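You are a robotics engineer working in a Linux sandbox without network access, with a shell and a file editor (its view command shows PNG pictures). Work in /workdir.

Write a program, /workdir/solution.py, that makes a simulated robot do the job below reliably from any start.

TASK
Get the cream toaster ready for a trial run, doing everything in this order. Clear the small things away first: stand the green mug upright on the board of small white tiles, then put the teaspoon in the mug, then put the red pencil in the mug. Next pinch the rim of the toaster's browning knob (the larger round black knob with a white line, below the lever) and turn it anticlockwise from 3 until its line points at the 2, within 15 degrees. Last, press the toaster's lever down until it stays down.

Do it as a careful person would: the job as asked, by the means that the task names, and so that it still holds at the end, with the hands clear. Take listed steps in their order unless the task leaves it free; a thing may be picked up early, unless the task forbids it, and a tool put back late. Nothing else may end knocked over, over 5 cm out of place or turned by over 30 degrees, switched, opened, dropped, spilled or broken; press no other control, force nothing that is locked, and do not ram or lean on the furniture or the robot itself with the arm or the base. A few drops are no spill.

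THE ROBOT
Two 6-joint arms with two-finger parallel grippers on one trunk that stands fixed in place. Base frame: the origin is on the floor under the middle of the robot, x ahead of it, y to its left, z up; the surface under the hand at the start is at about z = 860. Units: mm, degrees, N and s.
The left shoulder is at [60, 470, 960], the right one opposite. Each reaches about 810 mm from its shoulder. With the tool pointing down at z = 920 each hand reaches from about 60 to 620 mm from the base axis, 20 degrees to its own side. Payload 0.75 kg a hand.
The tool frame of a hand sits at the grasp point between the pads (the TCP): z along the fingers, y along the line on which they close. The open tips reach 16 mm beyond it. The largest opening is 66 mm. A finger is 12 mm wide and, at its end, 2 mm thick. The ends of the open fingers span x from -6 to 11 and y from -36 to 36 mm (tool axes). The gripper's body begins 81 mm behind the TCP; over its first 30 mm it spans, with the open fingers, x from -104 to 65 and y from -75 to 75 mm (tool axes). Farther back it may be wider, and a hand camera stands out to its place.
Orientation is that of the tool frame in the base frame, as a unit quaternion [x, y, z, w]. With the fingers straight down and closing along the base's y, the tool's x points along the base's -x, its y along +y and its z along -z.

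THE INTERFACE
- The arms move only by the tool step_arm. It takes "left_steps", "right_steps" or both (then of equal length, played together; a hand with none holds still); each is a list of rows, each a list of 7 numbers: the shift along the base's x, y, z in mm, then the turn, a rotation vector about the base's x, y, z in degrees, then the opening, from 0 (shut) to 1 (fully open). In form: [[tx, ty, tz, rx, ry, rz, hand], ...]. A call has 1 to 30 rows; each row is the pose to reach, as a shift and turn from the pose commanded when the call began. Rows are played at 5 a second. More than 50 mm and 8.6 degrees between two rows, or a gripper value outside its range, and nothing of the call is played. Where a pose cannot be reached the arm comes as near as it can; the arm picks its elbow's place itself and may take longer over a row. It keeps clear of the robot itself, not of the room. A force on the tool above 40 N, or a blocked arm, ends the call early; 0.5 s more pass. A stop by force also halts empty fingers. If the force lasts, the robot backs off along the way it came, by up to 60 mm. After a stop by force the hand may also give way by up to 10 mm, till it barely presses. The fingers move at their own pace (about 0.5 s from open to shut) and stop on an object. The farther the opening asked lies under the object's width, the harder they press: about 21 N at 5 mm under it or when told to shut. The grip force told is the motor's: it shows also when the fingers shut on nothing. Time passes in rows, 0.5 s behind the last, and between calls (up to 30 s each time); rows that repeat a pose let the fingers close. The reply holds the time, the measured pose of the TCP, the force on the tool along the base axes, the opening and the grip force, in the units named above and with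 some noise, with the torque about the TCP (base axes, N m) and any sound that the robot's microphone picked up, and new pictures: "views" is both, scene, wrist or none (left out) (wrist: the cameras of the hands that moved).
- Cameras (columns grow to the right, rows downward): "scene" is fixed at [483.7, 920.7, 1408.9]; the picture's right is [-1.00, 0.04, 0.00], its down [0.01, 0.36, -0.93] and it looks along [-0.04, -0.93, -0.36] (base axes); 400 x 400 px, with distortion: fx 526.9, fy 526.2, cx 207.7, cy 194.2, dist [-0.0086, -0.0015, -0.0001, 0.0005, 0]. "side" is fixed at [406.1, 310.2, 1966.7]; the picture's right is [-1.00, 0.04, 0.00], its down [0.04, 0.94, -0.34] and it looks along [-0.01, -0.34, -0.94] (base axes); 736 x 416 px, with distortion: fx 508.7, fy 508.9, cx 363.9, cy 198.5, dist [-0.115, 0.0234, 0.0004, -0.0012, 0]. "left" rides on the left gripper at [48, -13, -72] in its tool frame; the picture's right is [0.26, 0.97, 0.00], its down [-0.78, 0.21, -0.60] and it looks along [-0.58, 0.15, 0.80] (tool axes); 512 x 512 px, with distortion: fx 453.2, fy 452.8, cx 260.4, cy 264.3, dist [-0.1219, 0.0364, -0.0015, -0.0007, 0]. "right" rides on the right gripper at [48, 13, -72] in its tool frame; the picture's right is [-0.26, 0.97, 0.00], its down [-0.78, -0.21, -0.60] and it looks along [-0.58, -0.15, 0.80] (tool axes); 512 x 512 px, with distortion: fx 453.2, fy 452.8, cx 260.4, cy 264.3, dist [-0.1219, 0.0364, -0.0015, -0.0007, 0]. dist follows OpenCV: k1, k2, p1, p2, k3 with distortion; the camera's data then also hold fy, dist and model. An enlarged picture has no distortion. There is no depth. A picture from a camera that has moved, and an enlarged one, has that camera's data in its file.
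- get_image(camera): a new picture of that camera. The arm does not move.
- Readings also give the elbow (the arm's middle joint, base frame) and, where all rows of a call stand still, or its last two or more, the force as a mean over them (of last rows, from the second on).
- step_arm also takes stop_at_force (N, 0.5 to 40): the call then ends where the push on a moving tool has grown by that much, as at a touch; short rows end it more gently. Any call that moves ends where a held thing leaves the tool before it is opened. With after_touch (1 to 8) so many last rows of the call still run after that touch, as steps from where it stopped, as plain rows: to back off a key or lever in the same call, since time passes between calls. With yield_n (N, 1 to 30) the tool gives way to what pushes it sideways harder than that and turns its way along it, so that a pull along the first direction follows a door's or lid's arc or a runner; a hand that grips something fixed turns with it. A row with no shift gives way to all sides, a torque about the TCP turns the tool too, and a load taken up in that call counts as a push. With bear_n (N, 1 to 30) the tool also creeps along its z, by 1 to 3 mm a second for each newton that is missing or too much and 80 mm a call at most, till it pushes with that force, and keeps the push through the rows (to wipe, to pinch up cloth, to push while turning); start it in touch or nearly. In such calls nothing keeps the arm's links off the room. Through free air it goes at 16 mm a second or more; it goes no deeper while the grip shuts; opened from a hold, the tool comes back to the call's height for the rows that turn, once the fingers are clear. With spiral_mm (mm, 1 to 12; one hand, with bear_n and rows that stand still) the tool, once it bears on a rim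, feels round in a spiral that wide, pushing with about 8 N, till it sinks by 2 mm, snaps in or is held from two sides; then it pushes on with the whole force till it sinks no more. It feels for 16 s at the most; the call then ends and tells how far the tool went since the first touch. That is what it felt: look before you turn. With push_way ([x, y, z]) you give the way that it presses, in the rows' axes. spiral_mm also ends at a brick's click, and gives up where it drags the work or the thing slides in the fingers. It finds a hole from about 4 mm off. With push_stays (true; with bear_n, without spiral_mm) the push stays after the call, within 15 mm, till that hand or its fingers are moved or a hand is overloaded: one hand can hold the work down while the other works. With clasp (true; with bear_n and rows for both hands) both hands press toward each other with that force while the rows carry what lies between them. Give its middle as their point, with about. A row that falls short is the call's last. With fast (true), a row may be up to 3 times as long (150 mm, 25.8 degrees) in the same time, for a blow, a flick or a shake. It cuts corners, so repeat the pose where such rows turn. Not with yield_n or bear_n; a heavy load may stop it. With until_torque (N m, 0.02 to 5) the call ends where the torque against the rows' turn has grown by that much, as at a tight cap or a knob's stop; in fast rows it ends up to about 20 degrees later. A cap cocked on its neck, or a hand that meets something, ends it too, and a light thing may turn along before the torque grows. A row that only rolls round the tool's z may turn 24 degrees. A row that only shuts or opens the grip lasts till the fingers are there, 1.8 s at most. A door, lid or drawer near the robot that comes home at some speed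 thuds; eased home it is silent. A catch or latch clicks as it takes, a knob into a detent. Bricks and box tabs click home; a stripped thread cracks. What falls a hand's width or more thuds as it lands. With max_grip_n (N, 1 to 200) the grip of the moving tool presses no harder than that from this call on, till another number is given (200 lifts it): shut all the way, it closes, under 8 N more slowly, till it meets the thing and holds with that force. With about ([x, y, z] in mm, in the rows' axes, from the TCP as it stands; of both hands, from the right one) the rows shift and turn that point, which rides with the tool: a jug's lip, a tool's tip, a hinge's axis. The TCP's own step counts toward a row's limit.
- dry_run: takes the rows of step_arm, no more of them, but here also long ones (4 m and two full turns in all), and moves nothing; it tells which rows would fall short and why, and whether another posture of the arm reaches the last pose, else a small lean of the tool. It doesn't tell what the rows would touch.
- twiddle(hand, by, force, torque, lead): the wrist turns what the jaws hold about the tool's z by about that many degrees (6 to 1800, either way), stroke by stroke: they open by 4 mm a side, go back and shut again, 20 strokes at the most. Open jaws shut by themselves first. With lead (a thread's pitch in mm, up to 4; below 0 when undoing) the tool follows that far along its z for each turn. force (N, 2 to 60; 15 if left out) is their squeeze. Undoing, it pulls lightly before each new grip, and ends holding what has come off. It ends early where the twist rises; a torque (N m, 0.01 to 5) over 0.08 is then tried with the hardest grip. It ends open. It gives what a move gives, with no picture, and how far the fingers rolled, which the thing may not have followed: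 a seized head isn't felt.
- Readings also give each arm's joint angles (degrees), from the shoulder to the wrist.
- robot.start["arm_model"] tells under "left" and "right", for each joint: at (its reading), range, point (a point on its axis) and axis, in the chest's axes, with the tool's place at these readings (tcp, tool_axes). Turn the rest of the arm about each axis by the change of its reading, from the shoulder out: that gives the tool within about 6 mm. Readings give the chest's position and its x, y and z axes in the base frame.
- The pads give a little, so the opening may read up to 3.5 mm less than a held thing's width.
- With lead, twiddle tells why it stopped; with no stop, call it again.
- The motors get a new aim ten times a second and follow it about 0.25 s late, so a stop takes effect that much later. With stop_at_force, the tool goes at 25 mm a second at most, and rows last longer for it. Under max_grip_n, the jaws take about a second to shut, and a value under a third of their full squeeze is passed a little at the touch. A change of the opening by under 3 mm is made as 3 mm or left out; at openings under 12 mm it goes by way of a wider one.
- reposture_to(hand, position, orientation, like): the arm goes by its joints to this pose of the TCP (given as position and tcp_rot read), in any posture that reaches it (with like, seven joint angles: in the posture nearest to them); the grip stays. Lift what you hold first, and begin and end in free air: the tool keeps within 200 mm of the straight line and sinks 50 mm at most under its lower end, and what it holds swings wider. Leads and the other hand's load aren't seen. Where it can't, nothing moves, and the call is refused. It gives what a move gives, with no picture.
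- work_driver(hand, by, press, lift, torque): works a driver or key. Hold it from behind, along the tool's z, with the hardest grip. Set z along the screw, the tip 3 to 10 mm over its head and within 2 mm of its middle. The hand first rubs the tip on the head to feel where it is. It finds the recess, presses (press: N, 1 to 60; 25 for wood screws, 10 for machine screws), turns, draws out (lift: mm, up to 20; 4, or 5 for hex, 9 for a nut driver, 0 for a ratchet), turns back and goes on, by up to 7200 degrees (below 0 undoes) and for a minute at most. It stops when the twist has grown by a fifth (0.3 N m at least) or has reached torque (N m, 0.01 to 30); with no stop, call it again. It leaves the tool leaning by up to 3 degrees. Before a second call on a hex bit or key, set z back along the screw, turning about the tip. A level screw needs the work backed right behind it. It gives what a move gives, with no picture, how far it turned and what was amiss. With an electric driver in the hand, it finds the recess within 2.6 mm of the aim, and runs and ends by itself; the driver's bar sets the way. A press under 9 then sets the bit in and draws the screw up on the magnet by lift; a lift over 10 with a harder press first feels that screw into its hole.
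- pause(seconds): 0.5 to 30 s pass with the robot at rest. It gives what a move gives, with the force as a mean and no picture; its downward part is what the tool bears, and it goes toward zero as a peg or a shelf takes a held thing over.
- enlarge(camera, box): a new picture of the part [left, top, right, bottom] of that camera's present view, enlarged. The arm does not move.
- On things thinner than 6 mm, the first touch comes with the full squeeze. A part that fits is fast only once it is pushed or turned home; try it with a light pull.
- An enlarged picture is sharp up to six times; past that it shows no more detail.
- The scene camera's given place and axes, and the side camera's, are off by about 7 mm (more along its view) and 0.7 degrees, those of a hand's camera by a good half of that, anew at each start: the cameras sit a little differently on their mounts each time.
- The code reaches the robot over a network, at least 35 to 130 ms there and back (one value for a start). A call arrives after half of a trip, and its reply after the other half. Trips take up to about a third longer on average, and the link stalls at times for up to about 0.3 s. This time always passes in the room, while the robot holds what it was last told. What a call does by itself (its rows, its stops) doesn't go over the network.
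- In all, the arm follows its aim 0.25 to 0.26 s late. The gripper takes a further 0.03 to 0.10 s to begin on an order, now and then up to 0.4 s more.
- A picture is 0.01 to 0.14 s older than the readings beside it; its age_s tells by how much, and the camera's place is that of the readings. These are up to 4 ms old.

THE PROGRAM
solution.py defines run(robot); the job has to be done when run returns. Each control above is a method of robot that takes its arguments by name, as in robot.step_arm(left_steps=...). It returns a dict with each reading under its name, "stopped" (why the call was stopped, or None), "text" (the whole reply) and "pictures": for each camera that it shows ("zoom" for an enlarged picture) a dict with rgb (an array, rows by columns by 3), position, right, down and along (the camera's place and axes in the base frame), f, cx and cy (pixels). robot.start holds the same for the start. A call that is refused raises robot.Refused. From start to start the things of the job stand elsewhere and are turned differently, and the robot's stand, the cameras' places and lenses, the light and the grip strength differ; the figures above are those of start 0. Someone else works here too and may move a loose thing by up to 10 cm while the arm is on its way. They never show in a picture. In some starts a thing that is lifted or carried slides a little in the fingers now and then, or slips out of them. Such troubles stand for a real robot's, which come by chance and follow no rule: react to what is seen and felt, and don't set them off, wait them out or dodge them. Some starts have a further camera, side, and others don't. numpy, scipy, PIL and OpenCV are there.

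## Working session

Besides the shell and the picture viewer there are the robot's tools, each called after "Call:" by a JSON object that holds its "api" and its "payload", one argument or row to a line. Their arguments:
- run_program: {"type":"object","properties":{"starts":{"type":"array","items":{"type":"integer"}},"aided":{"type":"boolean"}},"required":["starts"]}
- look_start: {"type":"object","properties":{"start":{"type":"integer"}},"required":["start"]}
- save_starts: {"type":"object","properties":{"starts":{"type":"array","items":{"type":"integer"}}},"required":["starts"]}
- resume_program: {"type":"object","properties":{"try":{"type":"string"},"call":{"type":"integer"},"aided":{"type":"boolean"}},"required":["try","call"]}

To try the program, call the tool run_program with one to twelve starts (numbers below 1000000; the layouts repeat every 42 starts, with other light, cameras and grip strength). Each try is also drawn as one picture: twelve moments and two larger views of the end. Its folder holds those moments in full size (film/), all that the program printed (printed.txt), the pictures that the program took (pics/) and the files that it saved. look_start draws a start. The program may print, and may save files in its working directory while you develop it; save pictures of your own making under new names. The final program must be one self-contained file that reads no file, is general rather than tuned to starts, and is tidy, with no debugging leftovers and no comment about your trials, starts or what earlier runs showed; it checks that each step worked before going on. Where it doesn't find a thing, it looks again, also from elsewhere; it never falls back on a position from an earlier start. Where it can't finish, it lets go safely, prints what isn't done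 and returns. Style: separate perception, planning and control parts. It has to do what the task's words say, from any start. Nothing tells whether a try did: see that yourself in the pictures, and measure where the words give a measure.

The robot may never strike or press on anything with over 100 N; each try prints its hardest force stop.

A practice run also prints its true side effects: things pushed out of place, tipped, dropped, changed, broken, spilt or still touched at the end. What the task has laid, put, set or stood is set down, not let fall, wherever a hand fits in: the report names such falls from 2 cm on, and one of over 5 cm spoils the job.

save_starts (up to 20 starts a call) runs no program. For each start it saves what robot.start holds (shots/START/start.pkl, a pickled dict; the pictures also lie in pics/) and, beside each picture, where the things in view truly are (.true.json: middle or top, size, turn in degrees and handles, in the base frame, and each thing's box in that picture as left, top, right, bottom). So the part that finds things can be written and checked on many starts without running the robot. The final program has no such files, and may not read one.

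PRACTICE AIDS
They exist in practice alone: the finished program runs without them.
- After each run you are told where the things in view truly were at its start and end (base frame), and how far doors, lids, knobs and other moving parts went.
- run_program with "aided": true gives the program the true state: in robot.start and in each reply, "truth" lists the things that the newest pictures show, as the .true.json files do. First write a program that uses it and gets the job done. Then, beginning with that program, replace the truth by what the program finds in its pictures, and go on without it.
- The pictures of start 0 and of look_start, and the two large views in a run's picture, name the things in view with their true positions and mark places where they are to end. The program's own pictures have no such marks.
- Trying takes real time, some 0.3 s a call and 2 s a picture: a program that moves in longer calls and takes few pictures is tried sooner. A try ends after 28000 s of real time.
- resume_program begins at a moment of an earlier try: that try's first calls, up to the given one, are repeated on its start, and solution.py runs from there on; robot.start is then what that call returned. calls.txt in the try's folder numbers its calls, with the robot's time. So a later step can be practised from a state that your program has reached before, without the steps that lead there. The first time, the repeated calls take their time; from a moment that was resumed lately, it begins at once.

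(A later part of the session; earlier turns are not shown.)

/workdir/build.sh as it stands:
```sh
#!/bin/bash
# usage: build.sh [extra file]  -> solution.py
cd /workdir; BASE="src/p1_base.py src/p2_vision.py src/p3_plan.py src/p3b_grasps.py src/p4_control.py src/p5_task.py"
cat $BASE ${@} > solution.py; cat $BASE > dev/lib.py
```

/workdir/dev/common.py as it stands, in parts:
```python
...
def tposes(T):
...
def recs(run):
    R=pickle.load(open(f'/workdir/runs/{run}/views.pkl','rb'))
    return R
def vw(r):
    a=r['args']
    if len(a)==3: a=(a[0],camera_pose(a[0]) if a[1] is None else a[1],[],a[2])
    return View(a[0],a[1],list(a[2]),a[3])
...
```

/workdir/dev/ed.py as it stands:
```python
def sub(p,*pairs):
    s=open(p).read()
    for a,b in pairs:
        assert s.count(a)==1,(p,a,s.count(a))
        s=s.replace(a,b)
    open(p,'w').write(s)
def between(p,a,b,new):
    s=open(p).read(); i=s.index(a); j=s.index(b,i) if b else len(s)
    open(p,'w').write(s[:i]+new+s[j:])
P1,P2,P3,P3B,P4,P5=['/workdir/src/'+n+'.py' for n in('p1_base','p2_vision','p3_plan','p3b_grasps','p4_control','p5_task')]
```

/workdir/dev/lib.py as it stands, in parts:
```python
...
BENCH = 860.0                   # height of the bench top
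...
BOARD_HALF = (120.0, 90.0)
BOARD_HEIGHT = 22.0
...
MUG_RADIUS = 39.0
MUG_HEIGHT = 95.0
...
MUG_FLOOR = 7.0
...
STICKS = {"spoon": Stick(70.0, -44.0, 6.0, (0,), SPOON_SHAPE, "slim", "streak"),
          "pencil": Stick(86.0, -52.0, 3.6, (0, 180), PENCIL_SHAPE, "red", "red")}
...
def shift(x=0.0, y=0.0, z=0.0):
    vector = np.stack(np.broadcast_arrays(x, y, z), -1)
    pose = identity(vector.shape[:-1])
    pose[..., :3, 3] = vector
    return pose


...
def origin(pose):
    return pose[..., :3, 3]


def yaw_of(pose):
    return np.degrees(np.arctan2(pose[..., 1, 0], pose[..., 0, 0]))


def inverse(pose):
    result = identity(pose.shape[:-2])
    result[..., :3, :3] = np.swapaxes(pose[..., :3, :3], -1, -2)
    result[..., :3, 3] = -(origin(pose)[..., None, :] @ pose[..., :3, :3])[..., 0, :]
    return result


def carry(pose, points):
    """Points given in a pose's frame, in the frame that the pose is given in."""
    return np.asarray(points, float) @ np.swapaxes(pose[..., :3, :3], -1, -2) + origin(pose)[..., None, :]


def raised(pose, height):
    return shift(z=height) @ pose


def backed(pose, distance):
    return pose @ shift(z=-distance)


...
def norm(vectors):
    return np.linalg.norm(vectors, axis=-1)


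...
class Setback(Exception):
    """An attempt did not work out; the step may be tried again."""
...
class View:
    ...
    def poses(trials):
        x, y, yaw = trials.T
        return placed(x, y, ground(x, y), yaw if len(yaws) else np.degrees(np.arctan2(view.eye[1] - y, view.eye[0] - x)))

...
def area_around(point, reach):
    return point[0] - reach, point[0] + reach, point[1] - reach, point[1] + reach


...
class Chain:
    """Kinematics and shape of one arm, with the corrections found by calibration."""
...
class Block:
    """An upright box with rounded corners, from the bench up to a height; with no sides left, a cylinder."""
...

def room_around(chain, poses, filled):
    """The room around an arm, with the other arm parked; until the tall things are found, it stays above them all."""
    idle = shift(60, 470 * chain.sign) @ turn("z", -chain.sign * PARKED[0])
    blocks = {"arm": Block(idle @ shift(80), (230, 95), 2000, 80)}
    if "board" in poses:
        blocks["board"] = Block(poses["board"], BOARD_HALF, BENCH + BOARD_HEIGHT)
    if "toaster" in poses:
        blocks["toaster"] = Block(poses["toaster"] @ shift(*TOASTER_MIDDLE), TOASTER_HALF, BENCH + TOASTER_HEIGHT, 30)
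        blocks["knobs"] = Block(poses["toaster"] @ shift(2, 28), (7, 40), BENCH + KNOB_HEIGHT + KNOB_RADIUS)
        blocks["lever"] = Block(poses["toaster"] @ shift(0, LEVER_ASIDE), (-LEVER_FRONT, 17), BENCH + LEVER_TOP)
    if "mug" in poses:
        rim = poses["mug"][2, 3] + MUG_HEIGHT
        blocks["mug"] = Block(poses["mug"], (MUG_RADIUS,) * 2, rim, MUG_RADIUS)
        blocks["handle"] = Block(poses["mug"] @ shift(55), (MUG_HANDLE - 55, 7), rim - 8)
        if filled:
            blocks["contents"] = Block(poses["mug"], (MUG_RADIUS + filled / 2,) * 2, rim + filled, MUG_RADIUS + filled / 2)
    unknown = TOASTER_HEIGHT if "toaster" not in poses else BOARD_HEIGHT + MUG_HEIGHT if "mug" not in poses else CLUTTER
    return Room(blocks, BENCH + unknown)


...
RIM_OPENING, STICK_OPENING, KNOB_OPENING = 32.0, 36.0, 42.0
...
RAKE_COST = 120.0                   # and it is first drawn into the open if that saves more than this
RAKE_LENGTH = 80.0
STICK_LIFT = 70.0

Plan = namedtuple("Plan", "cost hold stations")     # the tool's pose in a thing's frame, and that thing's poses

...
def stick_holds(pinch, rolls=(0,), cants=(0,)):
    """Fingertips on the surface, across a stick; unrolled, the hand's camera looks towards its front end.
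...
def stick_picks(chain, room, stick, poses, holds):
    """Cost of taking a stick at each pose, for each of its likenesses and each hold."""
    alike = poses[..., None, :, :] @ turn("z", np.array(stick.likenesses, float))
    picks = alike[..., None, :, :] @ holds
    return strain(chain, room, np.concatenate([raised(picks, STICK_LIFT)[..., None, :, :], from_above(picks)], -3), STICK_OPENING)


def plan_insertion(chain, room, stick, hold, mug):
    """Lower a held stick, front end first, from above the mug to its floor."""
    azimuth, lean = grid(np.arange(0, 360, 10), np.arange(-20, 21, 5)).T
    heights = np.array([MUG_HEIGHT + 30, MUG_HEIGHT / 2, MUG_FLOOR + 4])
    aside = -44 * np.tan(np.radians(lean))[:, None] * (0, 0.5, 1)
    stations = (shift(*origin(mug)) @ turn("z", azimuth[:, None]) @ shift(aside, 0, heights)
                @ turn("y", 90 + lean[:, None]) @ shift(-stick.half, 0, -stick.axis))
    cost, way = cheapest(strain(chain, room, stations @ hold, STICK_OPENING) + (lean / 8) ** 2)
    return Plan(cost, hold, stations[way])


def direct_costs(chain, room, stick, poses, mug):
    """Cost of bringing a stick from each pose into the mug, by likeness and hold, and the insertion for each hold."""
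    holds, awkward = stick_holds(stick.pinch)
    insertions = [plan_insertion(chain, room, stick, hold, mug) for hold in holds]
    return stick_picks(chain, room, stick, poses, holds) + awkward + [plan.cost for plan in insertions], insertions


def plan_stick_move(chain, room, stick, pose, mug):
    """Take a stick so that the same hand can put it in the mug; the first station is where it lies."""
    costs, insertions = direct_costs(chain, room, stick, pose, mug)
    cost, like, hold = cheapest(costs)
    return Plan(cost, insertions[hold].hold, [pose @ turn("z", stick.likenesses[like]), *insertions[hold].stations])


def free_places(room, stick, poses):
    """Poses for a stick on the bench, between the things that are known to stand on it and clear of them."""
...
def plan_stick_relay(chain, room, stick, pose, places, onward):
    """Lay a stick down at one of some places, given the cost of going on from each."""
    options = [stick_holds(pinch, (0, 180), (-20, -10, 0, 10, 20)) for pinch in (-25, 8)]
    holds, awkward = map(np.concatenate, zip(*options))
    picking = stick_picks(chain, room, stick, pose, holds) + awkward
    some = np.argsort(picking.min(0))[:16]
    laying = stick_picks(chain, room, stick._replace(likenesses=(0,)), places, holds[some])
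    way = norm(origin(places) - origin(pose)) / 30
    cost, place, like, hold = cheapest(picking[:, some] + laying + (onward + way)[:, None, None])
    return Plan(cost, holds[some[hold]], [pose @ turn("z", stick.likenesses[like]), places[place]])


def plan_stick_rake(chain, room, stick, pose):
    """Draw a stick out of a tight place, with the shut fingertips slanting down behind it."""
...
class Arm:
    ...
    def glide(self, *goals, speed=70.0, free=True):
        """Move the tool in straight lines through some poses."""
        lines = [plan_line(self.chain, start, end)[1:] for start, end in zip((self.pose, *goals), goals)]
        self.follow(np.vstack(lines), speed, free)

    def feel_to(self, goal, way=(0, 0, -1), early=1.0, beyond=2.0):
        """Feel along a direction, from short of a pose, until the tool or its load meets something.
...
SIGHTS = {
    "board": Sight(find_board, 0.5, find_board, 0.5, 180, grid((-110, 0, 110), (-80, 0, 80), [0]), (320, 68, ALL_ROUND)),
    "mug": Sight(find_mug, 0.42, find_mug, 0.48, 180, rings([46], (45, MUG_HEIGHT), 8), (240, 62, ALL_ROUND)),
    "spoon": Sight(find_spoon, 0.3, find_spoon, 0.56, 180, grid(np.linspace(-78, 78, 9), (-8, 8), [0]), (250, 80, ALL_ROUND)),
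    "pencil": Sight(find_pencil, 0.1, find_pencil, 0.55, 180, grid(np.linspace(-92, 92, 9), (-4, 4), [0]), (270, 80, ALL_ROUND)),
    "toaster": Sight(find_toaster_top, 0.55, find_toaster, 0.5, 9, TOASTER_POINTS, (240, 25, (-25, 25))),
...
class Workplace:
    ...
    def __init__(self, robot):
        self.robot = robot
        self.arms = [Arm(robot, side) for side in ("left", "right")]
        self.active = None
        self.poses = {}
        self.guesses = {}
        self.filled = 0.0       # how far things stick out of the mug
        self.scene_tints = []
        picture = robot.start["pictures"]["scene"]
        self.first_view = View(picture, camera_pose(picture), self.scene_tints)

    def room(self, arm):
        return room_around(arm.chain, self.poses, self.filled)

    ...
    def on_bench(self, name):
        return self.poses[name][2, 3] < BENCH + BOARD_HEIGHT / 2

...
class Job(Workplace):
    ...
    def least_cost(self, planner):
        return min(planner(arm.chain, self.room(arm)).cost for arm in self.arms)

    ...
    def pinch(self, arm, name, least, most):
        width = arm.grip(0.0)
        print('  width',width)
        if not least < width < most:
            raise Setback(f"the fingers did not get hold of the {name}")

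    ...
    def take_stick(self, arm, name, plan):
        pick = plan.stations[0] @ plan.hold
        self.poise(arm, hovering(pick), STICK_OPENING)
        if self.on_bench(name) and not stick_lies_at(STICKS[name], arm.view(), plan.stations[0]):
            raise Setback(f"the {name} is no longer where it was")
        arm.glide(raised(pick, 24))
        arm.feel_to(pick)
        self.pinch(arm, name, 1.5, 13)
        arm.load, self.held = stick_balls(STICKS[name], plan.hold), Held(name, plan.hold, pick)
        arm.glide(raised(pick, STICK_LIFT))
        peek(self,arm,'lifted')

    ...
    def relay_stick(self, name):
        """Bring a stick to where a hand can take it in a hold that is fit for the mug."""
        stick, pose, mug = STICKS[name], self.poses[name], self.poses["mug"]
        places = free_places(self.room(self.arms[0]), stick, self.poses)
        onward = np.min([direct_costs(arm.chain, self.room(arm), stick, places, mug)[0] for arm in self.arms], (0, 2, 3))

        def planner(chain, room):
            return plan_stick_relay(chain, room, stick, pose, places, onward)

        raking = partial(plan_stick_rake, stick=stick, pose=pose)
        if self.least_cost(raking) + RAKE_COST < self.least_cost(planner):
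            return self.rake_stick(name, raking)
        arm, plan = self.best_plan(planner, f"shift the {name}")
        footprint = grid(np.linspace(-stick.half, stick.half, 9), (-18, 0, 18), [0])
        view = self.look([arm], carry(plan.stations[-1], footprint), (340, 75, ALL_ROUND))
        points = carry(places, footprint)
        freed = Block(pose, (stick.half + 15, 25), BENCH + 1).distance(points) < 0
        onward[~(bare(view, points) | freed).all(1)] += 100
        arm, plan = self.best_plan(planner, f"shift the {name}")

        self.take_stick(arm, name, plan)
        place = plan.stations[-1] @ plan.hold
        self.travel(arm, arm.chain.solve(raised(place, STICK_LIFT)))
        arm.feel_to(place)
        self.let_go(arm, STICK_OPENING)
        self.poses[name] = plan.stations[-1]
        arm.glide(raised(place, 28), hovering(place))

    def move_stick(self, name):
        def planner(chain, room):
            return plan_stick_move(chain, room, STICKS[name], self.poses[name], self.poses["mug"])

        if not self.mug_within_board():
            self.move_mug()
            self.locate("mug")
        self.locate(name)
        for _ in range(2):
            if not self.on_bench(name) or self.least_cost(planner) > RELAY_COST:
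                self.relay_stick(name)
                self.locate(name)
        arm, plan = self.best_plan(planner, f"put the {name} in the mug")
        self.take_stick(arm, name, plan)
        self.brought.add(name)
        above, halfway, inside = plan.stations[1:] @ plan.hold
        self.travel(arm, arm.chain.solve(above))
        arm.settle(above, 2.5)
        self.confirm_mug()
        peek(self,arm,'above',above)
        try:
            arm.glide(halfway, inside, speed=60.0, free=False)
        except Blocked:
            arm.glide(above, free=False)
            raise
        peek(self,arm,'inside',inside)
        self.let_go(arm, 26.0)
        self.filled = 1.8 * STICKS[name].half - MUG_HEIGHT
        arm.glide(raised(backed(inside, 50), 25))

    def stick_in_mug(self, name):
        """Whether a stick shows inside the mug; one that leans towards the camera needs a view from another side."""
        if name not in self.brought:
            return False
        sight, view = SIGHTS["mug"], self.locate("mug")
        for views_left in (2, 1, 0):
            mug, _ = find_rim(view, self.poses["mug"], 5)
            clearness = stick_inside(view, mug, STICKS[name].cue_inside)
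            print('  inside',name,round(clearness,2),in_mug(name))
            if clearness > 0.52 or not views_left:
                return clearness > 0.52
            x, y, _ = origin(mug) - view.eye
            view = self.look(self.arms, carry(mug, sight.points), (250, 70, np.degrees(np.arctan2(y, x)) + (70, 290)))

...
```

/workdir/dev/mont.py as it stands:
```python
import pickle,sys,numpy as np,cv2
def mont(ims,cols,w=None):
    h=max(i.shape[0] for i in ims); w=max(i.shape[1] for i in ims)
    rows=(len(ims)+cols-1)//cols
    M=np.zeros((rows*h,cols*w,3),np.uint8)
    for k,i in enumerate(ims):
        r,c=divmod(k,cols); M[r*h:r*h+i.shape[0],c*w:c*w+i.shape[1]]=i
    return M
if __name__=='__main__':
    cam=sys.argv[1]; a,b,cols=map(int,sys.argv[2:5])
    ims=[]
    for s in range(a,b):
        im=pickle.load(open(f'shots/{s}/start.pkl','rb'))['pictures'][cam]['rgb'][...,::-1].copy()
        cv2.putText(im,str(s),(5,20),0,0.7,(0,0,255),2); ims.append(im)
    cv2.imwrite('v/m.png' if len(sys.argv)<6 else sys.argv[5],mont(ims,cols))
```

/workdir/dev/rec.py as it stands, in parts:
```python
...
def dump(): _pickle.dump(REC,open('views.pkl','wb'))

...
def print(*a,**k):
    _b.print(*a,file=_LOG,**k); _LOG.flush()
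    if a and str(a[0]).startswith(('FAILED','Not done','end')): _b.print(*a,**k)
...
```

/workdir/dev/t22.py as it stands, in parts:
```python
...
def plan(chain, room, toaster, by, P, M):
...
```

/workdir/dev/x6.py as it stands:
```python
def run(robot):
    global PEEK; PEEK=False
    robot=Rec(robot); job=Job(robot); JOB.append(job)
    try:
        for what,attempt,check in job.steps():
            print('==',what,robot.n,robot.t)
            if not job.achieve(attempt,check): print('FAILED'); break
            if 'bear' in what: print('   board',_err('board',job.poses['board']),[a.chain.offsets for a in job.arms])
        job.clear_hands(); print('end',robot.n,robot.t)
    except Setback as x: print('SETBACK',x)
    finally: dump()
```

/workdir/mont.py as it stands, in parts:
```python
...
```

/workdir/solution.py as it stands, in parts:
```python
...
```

View /workdir/runs/037_start96/a.png

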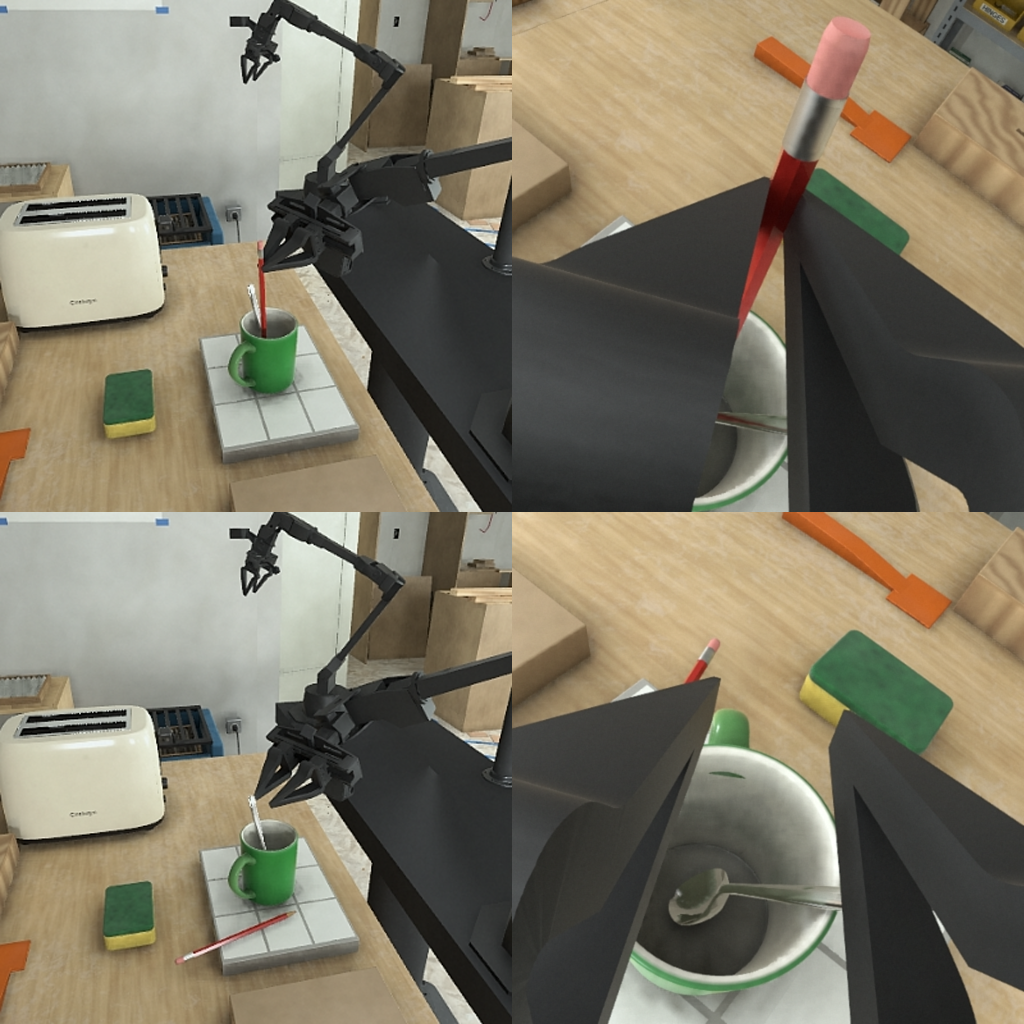

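```bash
cd /workdir/dev; cat > t64.py <<'E'
from common import *
import os
rows=[]
for run in sorted(glob.glob('../runs/0[23]*_start*')):
    n=run.split('/')[-1]
    if int(n[:3]) not in(21,23,25,26,33,36) or not os.path.exists(run+'/views.pkl'): continue
    R=recs(n)
    for i,r in enumerate(R):
        if 'confirm_mug' in r['by'] and 'move_stick' in r['by'] and 'move_mug' not in r['by']:
            T=r['truth']; m=origin(tposes(T)['mug']); last=max(t['n'] for t in T.values())
            for k,h in(('teaspoon',70),('pencil',86)):
                t=T[k]
                if t['centre'][2]>1040:
                    tl,yw=np.radians([t['tilt'],t['yaw']])
                    rows.append((n,i,k,(np.array(t['centre'])-m)[:2],t['centre'][2]-h-882-125,t['tilt'],t['yaw'],t['foot_top_z'],last-t['n']))
pickle.dump(rows,open('/tmp/above.pkl','wb'))
for k in('teaspoon','pencil'):
    rr=[r for r in rows if r[2]==k]; print(k,len(rr))
    print(' off',np.sort([norm(r[3]) for r in rr]).round().astype(int))
    print(' dz',np.sort([r[4] for r in rr]).round().astype(int))
    print(' tilt',np.sort([r[5] for r in rr]).astype(int))
    print([(r[0],r[3].round(),r[5],r[6]) for r in rr if norm(r[3])>15])
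E
python t64.py
```

```text
teaspoon 53
 off [ 1  2  2  2  2  2  2  2  2  3  3  3  4  4  5  6  6  7  7  8  8  9 10 10 10 10 11 11 11 11 12 12 12 13 13 14 14 14 14 14 15 15 15 16 16 16 16 18 21 24 25 30 59]
 dz [-7 -4 -4 -4 -4 -4 -3 -3 -3 -2 -2 -2 -2 -2 -2 -1 -1 -1 -1 -1 -1 -1 -1  0  0  0  0  0  0  0  0  0  0  0  0  0  0  1  1  1  1  1  1  1  1  2  2  2  3  3  3  4  8]
 tilt [ 79  80  80  80  80  80  80  80  80  80  80  81  82  82  82  83  83  83  83  84  85  85  85  85  85  86  86  86  88  90  90  91  91  91  91  91  91  91  92  93  95  95  96  99 100 101 101 101 101
 106 110 111 111]
[('021_start27', array([ -4., -29.]), 110, 75.0), ('021_start8', array([15.,  6.]), 82, -171.0), ('023_start8', array([15.,  2.]), 82, -144.0), ('026_start70', array([ -6., -23.]), 111, 82.0), ('026_start73', array([-13., -58.]), 101, 161.0), ('026_start76', array([  5., -15.]), 82, 96.0), ('033_start87', array([  1., -21.]), 106, 98.0), ('036_start100', array([-14., -21.]), 111, 43.0), ('036_start101', array([15.,  4.]), 84, -151.0), ('036_start98', array([  3., -18.]), 88, 98.0)]
pencil 52
 off [ 2  2  2  3  3  6  6  7  7  7  7  8  8  8  8  8  9  9  9  9  9  9  9 10 10 10 10 10 10 11 11 12 12 12 12 15 16 17 20 21 21 22 22 23 23 24 24 24 24 25 25 27]
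 dz [-9 -8 -8 -8 -7 -7 -6 -6 -6 -5 -5 -5 -5 -4 -4 -4 -3 -3 -3 -2 -1 -1 -1  0  1  1  1  3  4  5  5  5  5  5  5  5  5  6  6  6  6  6  7  7  7  8  9  9 11 11 13 56]
 tilt [ 85  85  85  85  85  85  85  85  85  85  85  85  85  85  85  85  85  85  86  86  86  86  86  86  87  87  87  88  89  90  90  90  90  90  91  92  95  98 101 104 104 105 105 105 105 105 105 105 105
 105 106 107]
[('021_start8', array([-17., -17.]), 107, 51.0), ('023_start13', array([-14., -16.]), 105, -130.0), ('025_start45', array([-11., -21.]), 105, -131.0), ('025_start61', array([ -2., -23.]), 105, 81.0), ('026_start66', array([-17., -15.]), 104, 49.0), ('026_start75', array([ -4., -22.]), 105, -105.0), ('026_start76', array([15.,  5.]), 92, 28.0), ('033_start84', array([-21., -14.]), 106, 42.0), ('033_start87', array([ -4., -24.]), 104, -89.0), ('033_start90', array([-11., -13.]), 98, 49.0), ('033_start92', array([-18., -17.]), 105, 52.0), ('036_start100', array([ -5., -23.]), 105, -100.0), ('036_start101', array([ -2., -20.]), 105, 81.0), ('036_start103', array([ -3., -21.]), 105, 82.0), ('036_start97', array([ -4., -20.]), 105, -101.0), ('036_start99', array([ -1., -27.]), 101, -86.0)]
```

Call:
{"api": "resume_program", "payload": {
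  "try": "036_start99",
  "call": 120,
  "aided": true
}}

```text
start 99: the program ran to its end; ended at 298 s after 3 calls; force stops 0; side effects: none; picture: runs/038_start99/film.png
truly, at the start (base frame, mm): mug middle [636.0, 111.0, 907.0], turned 165.0 degrees; tile sample board middle [384.0, 250.0, 871.0], turned -90.0 degrees; teaspoon middle [343.0, -7.0, 867.0], turned -76.0 degrees; pencil middle [484.0, -121.0, 864.0], turned 103.0 degrees; toaster browning dial middle [515.0, -80.0, 898.0], turned to 100.0 degrees (shut 0.0, open 250.0); toaster lever middle [625.0, -50.0, 986.0], slid to -0.0 (shut 0.0, open 76.0); marked panel middle [384.0, 540.0, 875.0], turned -90.0 degrees; MDF panel middle [384.0, 830.0, 875.0], turned -90.0 degrees; toaster cancel button middle [519.0, -20.0, 898.0], slid to -0.0 (shut 0.0, open 2.0)
truly, at the end (base frame, mm): mug middle [385.0, 273.0, 930.0], turned 73.0 degrees; tile sample board middle [384.0, 250.0, 871.0], turned -90.0 degrees; teaspoon middle [362.0, 269.0, 954.0], turned -25.0 degrees; pencil middle [361.0, 146.0, 886.0], turned -75.0 degrees; toaster browning dial middle [515.0, -80.0, 898.0], turned to 100.0 degrees (shut 0.0, open 250.0); toaster lever middle [625.0, -50.0, 986.0], slid to -0.0 (shut 0.0, open 76.0); grout sponge middle [584.0, 250.0, 876.0]; marked panel middle [384.0, 540.0, 875.0], turned -90.0 degrees; sanding block middle [620.0, 540.0, 875.0], turned -90.0 degrees; plastic spreader middle [744.0, 347.0, 868.0], turned -90.0 degrees; toaster middle [656.0, -50.0, 955.0], turned -90.0 degrees
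truly, parts that move: toaster browning dial turns from 0 (shut) to 250 (open) degrees: 100 at the start, 100 to 100 on the way, 100 at the end; toaster lever slides from 0 (shut) to 76 (open) mm: -0 at the start, -0 to -0 on the way, -0 at the end; toaster cancel button slides from 0 (shut) to 2 (open) mm: -0 at the start, -0 to -0 on the way, -0 at the end; vacuum lifter plunger slides from 0 (shut) to 20 (open) mm: -0 at the start, -0 to -0 on the way, -0 at the end; vacuum release button slides from 0 (shut) to 4 (open) mm: -0 at the start, -0 to -0 on the way, -0 at the end
[382.7, 251.8, 1038.6] 5.2 [('mug', [385.0, 273.0, 930.0], 0, 73.0), ('teaspoon', [362.0, 269.0, 954.0], 74, -25.0), ('pencil', [379.0, 210.0, 988.0], 114, -91.0)]
[382.9, 251.6, 1038.2] 26.2 [('mug', [385.0, 273.0, 930.0], 0, 73.0), ('teaspoon', [362.0, 269.0, 954.0], 74, -25.0), ('pencil', [361.0, 146.0, 886.0], 129, -75.0)]
```

View /workdir/runs/038_start99/a.png

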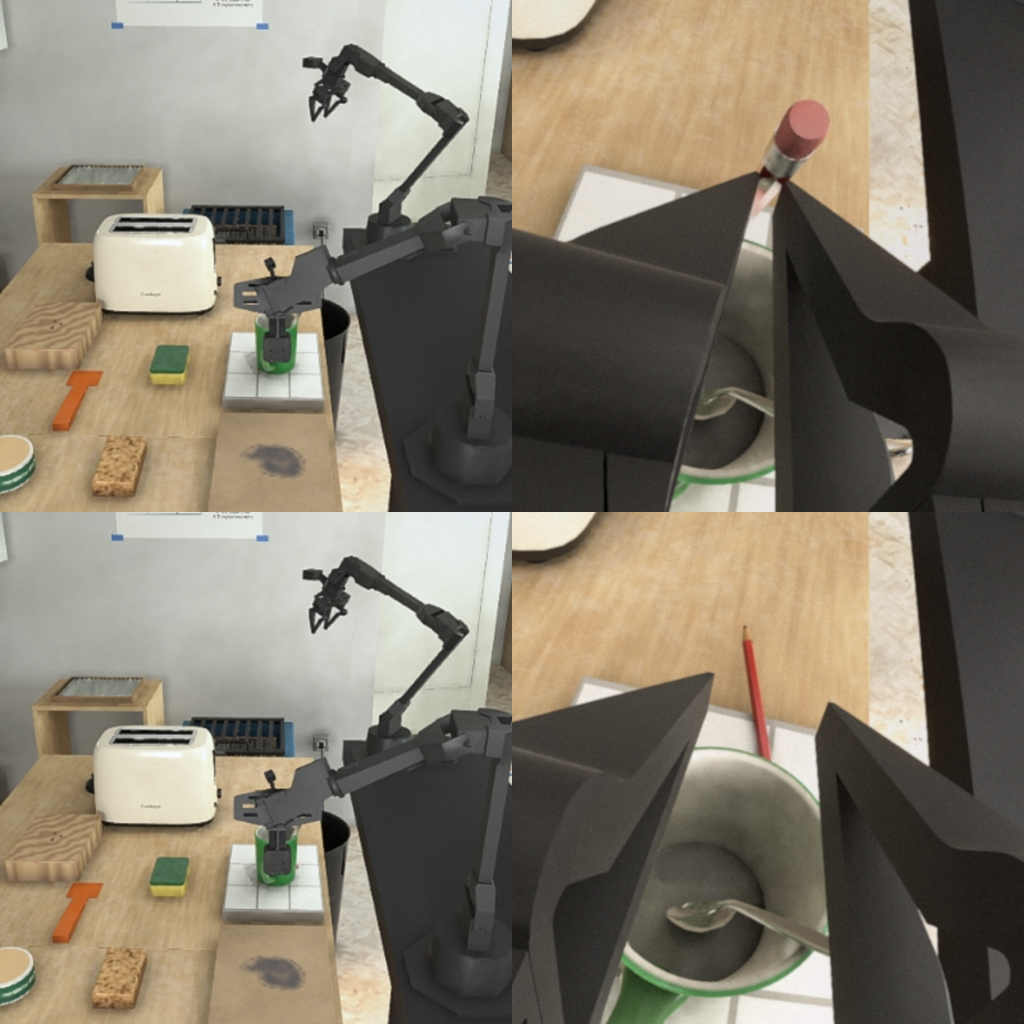

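```bash
cd /workdir/dev; cat > t65.py <<'E'
from common import *
def setup(run,i,name='pencil'):
    R=recs(run); r=R[i]; P=tposes(r['truth']); v=vw(r)
    ch=[]
    for side in('left','right'):
        q=[x for x in R if x.get('side')==side][-1]; c=Chain(side,q['nominal']); c.mount=q['mount']; c.offsets=q['offsets']; ch.append(c)
    def ground(x,y):
        local=carry(inverse(P['board']),np.c_[x,y,0*x]); return BENCH+BOARD_HEIGHT*(np.abs(local[:,:2])<BOARD_HALF).all(1)
    P[name],s=SIGHTS[name].measure(v,area_around(origin(P[name]),100),ground)
    return P,ch,v
if __name__=='__main__':
  for run,i in(('036_start96',37),('036_start96',39),('036_start96',47),('036_start99',39),('036_start99',47),('036_start99',54),('036_start99',63)):
    P,ch,v=setup(run,i); stick=STICKS['pencil']; pose=P['pencil']; print(run,i,origin(pose),yaw_of(pose))
    rooms=[room_around(c,P,60) for c in ch]
    places=free_places(rooms[0],stick,P)
    onward=np.min([direct_costs(c,r,stick,places,P['mug'])[0] for c,r in zip(ch,rooms)],(0,2,3))
    print('  places',len(places),'onward',np.sort(onward)[:3])
    for c,r in zip(ch,rooms):
        out=[]
        for pinch in(-70,-52,-25,8):
            h,a=stick_holds(pinch,(0,180),(-20,-10,0,10,20)); out.append((stick_picks(c,r,stick,pose,h)+a).min())
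        print('  ',c.sign,'direct %.0f relay %.0f rake %.0f'%(plan_stick_move(c,r,stick,pose,P['mug']).cost,plan_stick_relay(c,r,stick,pose,places,onward).cost,plan_stick_rake(c,r,stick,pose).cost),'picks',np.array(out))
E
time python t65.py
```

```text
036_start96 37 [495.  374.1 882. ] 23.587
  places 106 onward [inf inf inf]
   -1 direct inf relay inf rake 96 picks [11.3 15.  45.7 48.9]
   1 direct inf relay inf rake inf picks [inf inf inf inf]
036_start96 39 [501.4 394.6 882. ] 68.47
  places 130 onward [inf inf inf]
   -1 direct inf relay inf rake 113 picks [ 8.3 11.6 27.2 28.3]
   1 direct inf relay inf rake inf picks [inf inf inf inf]
036_start96 47 [507.9 406.4 882. ] 82.2
  places 146 onward [inf inf inf]
   -1 direct inf relay inf rake 95 picks [ 7.1  9.  20.9 26.4]
   1 direct inf relay inf rake inf picks [inf inf inf inf]
036_start99 39 [370.9 145.3 882. ] 96.461
  places 58 onward [inf inf inf]
   -1 direct inf relay inf rake 91 picks [ 8.3 10.7 23.3 40.6]
   1 direct inf relay inf rake 101 picks [19.3 19.8 39.2 54.9]
036_start99 47 [367.1 119.4 860. ] 62.033
  places 64 onward [inf inf inf]
   -1 direct inf relay inf rake 116 picks [ 7.3  8.8 14.6 36.1]
   1 direct inf relay inf rake 110 picks [11.2 12.7 19.3 69.7]
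036_start99 54 [400.   47.1 860. ] 72.3
  places 70 onward [inf inf inf]
   -1 direct inf relay inf rake 59 picks [10.6 11.   8.8  8. ]
   1 direct inf relay inf rake 47 picks [ 8.   9.1 11.3 13.4]
036_start99 63 [405.2  35.3 860. ] 71.029
  places 68 onward [inf inf inf]
   -1 direct inf relay inf rake 51 picks [16.5 10.8  8.7  8.9]
   1 direct inf relay inf rake 42 picks [ 8.2  9.3 11.1 11.7]
real	0m19.575s
user	0m17.666s
sys	0m1.405s
```

```bash
cd /workdir/dev; python - <<'E'
from ed import *
sub(P3B,('''    heights = np.array([MUG_HEIGHT + 30, MUG_HEIGHT / 2, MUG_FLOOR + 4])
    aside = -44 * np.tan(np.radians(lean))[:, None] * (0, 0.5, 1)
''','''    heights = np.array([MUG_HEIGHT + 30, MUG_HEIGHT - 8, MUG_FLOOR + FEEL_INSIDE, MUG_FLOOR])
    aside = -44 * np.tan(np.radians(lean))[:, None] * (0, 0, 1, 1)
'''),('''STICK_LIFT = 70.0
''','''STICK_LIFT = 70.0
FEEL_INSIDE = 56.0                  # from this height over the mug's floor, a stick is lowered by feel
'''),('for pinch in (-25, 8)]','for pinch in (stick.pinch, -25, 8)]'))
sub(P5,('''        self.filled = 0.0       # how far things stick out of the mug
''','''        self.contents = set()       # the sticks that are taken to stand in the mug
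'''),('''        return room_around(arm.chain, self.poses, self.filled)''','''        return room_around(arm.chain, self.poses, self.contents)'''),
('''        arm.feel_to(pick)
        self.pinch(arm, name, 1.5, 13)''','''        arm.feel_to(pick, beyond=2.0 + STICK_OPENING / 2 * abs(pick[2, 1]))     # a canted hand sinks as it shuts
        self.pinch(arm, name, 1.5, 13)'''),
('''        if self.least_cost(raking) + RAKE_COST < self.least_cost(planner):''','''        if self.on_bench(name) and self.least_cost(raking) + RAKE_COST < self.least_cost(planner):'''),
('''    def move_stick(self, name):''','''    def lower_stick(self, arm, name, inside):
        """Feel a held stick down to the mug's floor; where it comes to stand on something higher, try beside that."""
        for aside in shift([0, 14, -7, -7], [0, 0, 12, -12]):
            arm.glide(aside @ raised(inside, FEEL_INSIDE), free=False)
            touch = arm.feel_to(aside @ inside, early=FEEL_INSIDE, beyond=0.0)
            print('  lowered',name,touch[2,3].round(1))
            if touch[2, 3] < 18:
                return
            arm.glide(raised(arm.pose, 15), free=False)
        raise Setback(f"the {name} does not go down into the mug")

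    def move_stick(self, name):'''),
('''        above, halfway, inside = plan.stations[1:] @ plan.hold''','''        above, entering, _, inside = plan.stations[1:] @ plan.hold'''),
('''            arm.glide(halfway, inside, speed=60.0, free=False)
        except Blocked:
''','''            arm.glide(entering, speed=60.0, free=False)
            self.lower_stick(arm, name, inside)
        except Setback:
'''),
('''        self.filled = 1.8 * STICKS[name].half - MUG_HEIGHT
        arm.glide(raised(backed(inside, 50), 25))''','''        self.contents.add(name)
        arm.glide(raised(backed(arm.pose, 50), 25))'''),
('''            if clearness > 0.52 or not views_left:
                return clearness > 0.52
''','''            if clearness > 0.52:
                self.contents.add(name)
                return True
            if not views_left:
                self.contents.discard(name)
                return False
'''))
sub(P3,('def room_around(chain, poses, filled):','def room_around(chain, poses, contents):'),
('''        if filled:
            blocks["contents"] = Block(poses["mug"], (MUG_RADIUS + filled / 2,) * 2, rim + filled, MUG_RADIUS + filled / 2)
''','''        if contents:
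            jutting = 1.8 * max(STICKS[name].half for name in contents) - MUG_HEIGHT
            blocks["contents"] = Block(poses["mug"], (MUG_RADIUS + jutting / 2,) * 2, rim + jutting, MUG_RADIUS + jutting / 2)
'''))
E
sed -i 's/room_around(c,P,60)/room_around(c,P,{"spoon"})/' t65.py; ../build.sh dev/rec.py dev/x6.py 2>&1; python t65.py; grep -n "filled" ../src/*.py
```

```text
036_start96 37 [495.  374.1 882. ] 23.587
  places 106 onward [32.3 32.3 32.4]
   -1 direct 55 relay 71 rake 96 picks [11.3 15.  31.2 33.5]
   1 direct inf relay inf rake inf picks [inf inf inf inf]
036_start96 39 [501.4 394.6 882. ] 68.47
  places 130 onward [32.2 32.2 32.3]
   -1 direct 37 relay 62 rake 106 picks [ 8.3 11.6 26.6 26.8]
   1 direct inf relay inf rake inf picks [inf inf inf inf]
036_start96 47 [507.9 406.4 882. ] 82.2
  places 146 onward [32.2 32.2 32.3]
   -1 direct 33 relay 59 rake 95 picks [ 7.1  9.  20.9 26.3]
   1 direct inf relay inf rake inf picks [inf inf inf inf]
036_start99 39 [370.9 145.3 882. ] 96.461
  places 58 onward [32.4 32.4 32.5]
   -1 direct 51 relay 63 rake 89 picks [ 7.9  9.6 22.  31.5]
   1 direct 169 relay 109 rake 101 picks [19.3 19.8 39.2 54.9]
036_start99 47 [367.1 119.4 860. ] 62.033
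  places 64 onward [32.4 32.4 32.5]
   -1 direct 35 relay 58 rake 116 picks [ 7.3  8.8 14.6 36.1]
   1 direct 119 relay 86 rake 110 picks [11.2 12.7 19.3 69.7]
036_start99 54 [400.   47.1 860. ] 72.3
  places 70 onward [32.4 32.4 32.5]
   -1 direct 42 relay 51 rake 59 picks [10.6 10.2  8.1  7.9]
   1 direct 118 relay 70 rake 47 picks [ 8.   9.1 11.3 13.4]
036_start99 63 [405.2  35.3 860. ] 71.029
  places 68 onward [32.4 32.4 32.5]
   -1 direct 37 relay 56 rake 51 picks [16.5 10.8  8.7  8.8]
   1 direct 117 relay 70 rake 42 picks [ 8.2  9.3 11.1 11.7]
```

```bash
cd /workdir && wc -l src/*.py && cat build.sh final.sh && ls runs | tail -5 && cat dev/sum.sh
```

```text
  173 src/p1_base.py
  415 src/p2_vision.py
  237 src/p3_plan.py
  204 src/p3b_grasps.py
  212 src/p4_control.py
  532 src/p5_task.py
 1773 total
#!/bin/bash
# usage: build.sh [extra file]  -> solution.py
cd /workdir; BASE="src/p1_base.py src/p2_vision.py src/p3_plan.py src/p3b_grasps.py src/p4_control.py src/p5_task.py"
cat $BASE ${@} > solution.py; cat $BASE > dev/lib.py
#!/bin/bash
# the program without development lines -> solution.py
cd /workdir; cat src/p1_base.py src/p2_vision.py src/p3_plan.py src/p3b_grasps.py src/p4_control.py src/p5_task.py | grep -v -E "^\s*(report\(|peek\(|print\(')" > solution.py; python -c "import solution"; rm -rf __pycache__; wc -l solution.py
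036_start97
036_start98
036_start99
037_start96
038_start99
#!/bin/bash
# events of runs: sum.sh 017
for d in /workdir/runs/$1_start*; do echo "## $(basename $d)"; grep -e "!!" -e MOVED -e SLIP -e Setback -e FAILED -e "^end" -e SETBACK -e "^  inside" -e "peek down" -e "knob [0-9N]" -e "see board" $d/log.txt | sed -e 's/step_arm stopped in //; s/the force on the tool passed its limit.*/FORCE/; s/the held thing left the tool.*/SLIP/; s/  */ /g; s/ F \[[^]]*\]//; s/peek //; s/\.0\b//g' | grep -v -e "MOVED spoon.*tilt [0-9][0-9]" | sed -e "s, hands.*,,; s,v[0-9]*[lr]* ,,; s, d[0-9]* el.*,," | cut -c1-170 | tr '\n' ';'; echo; done
```

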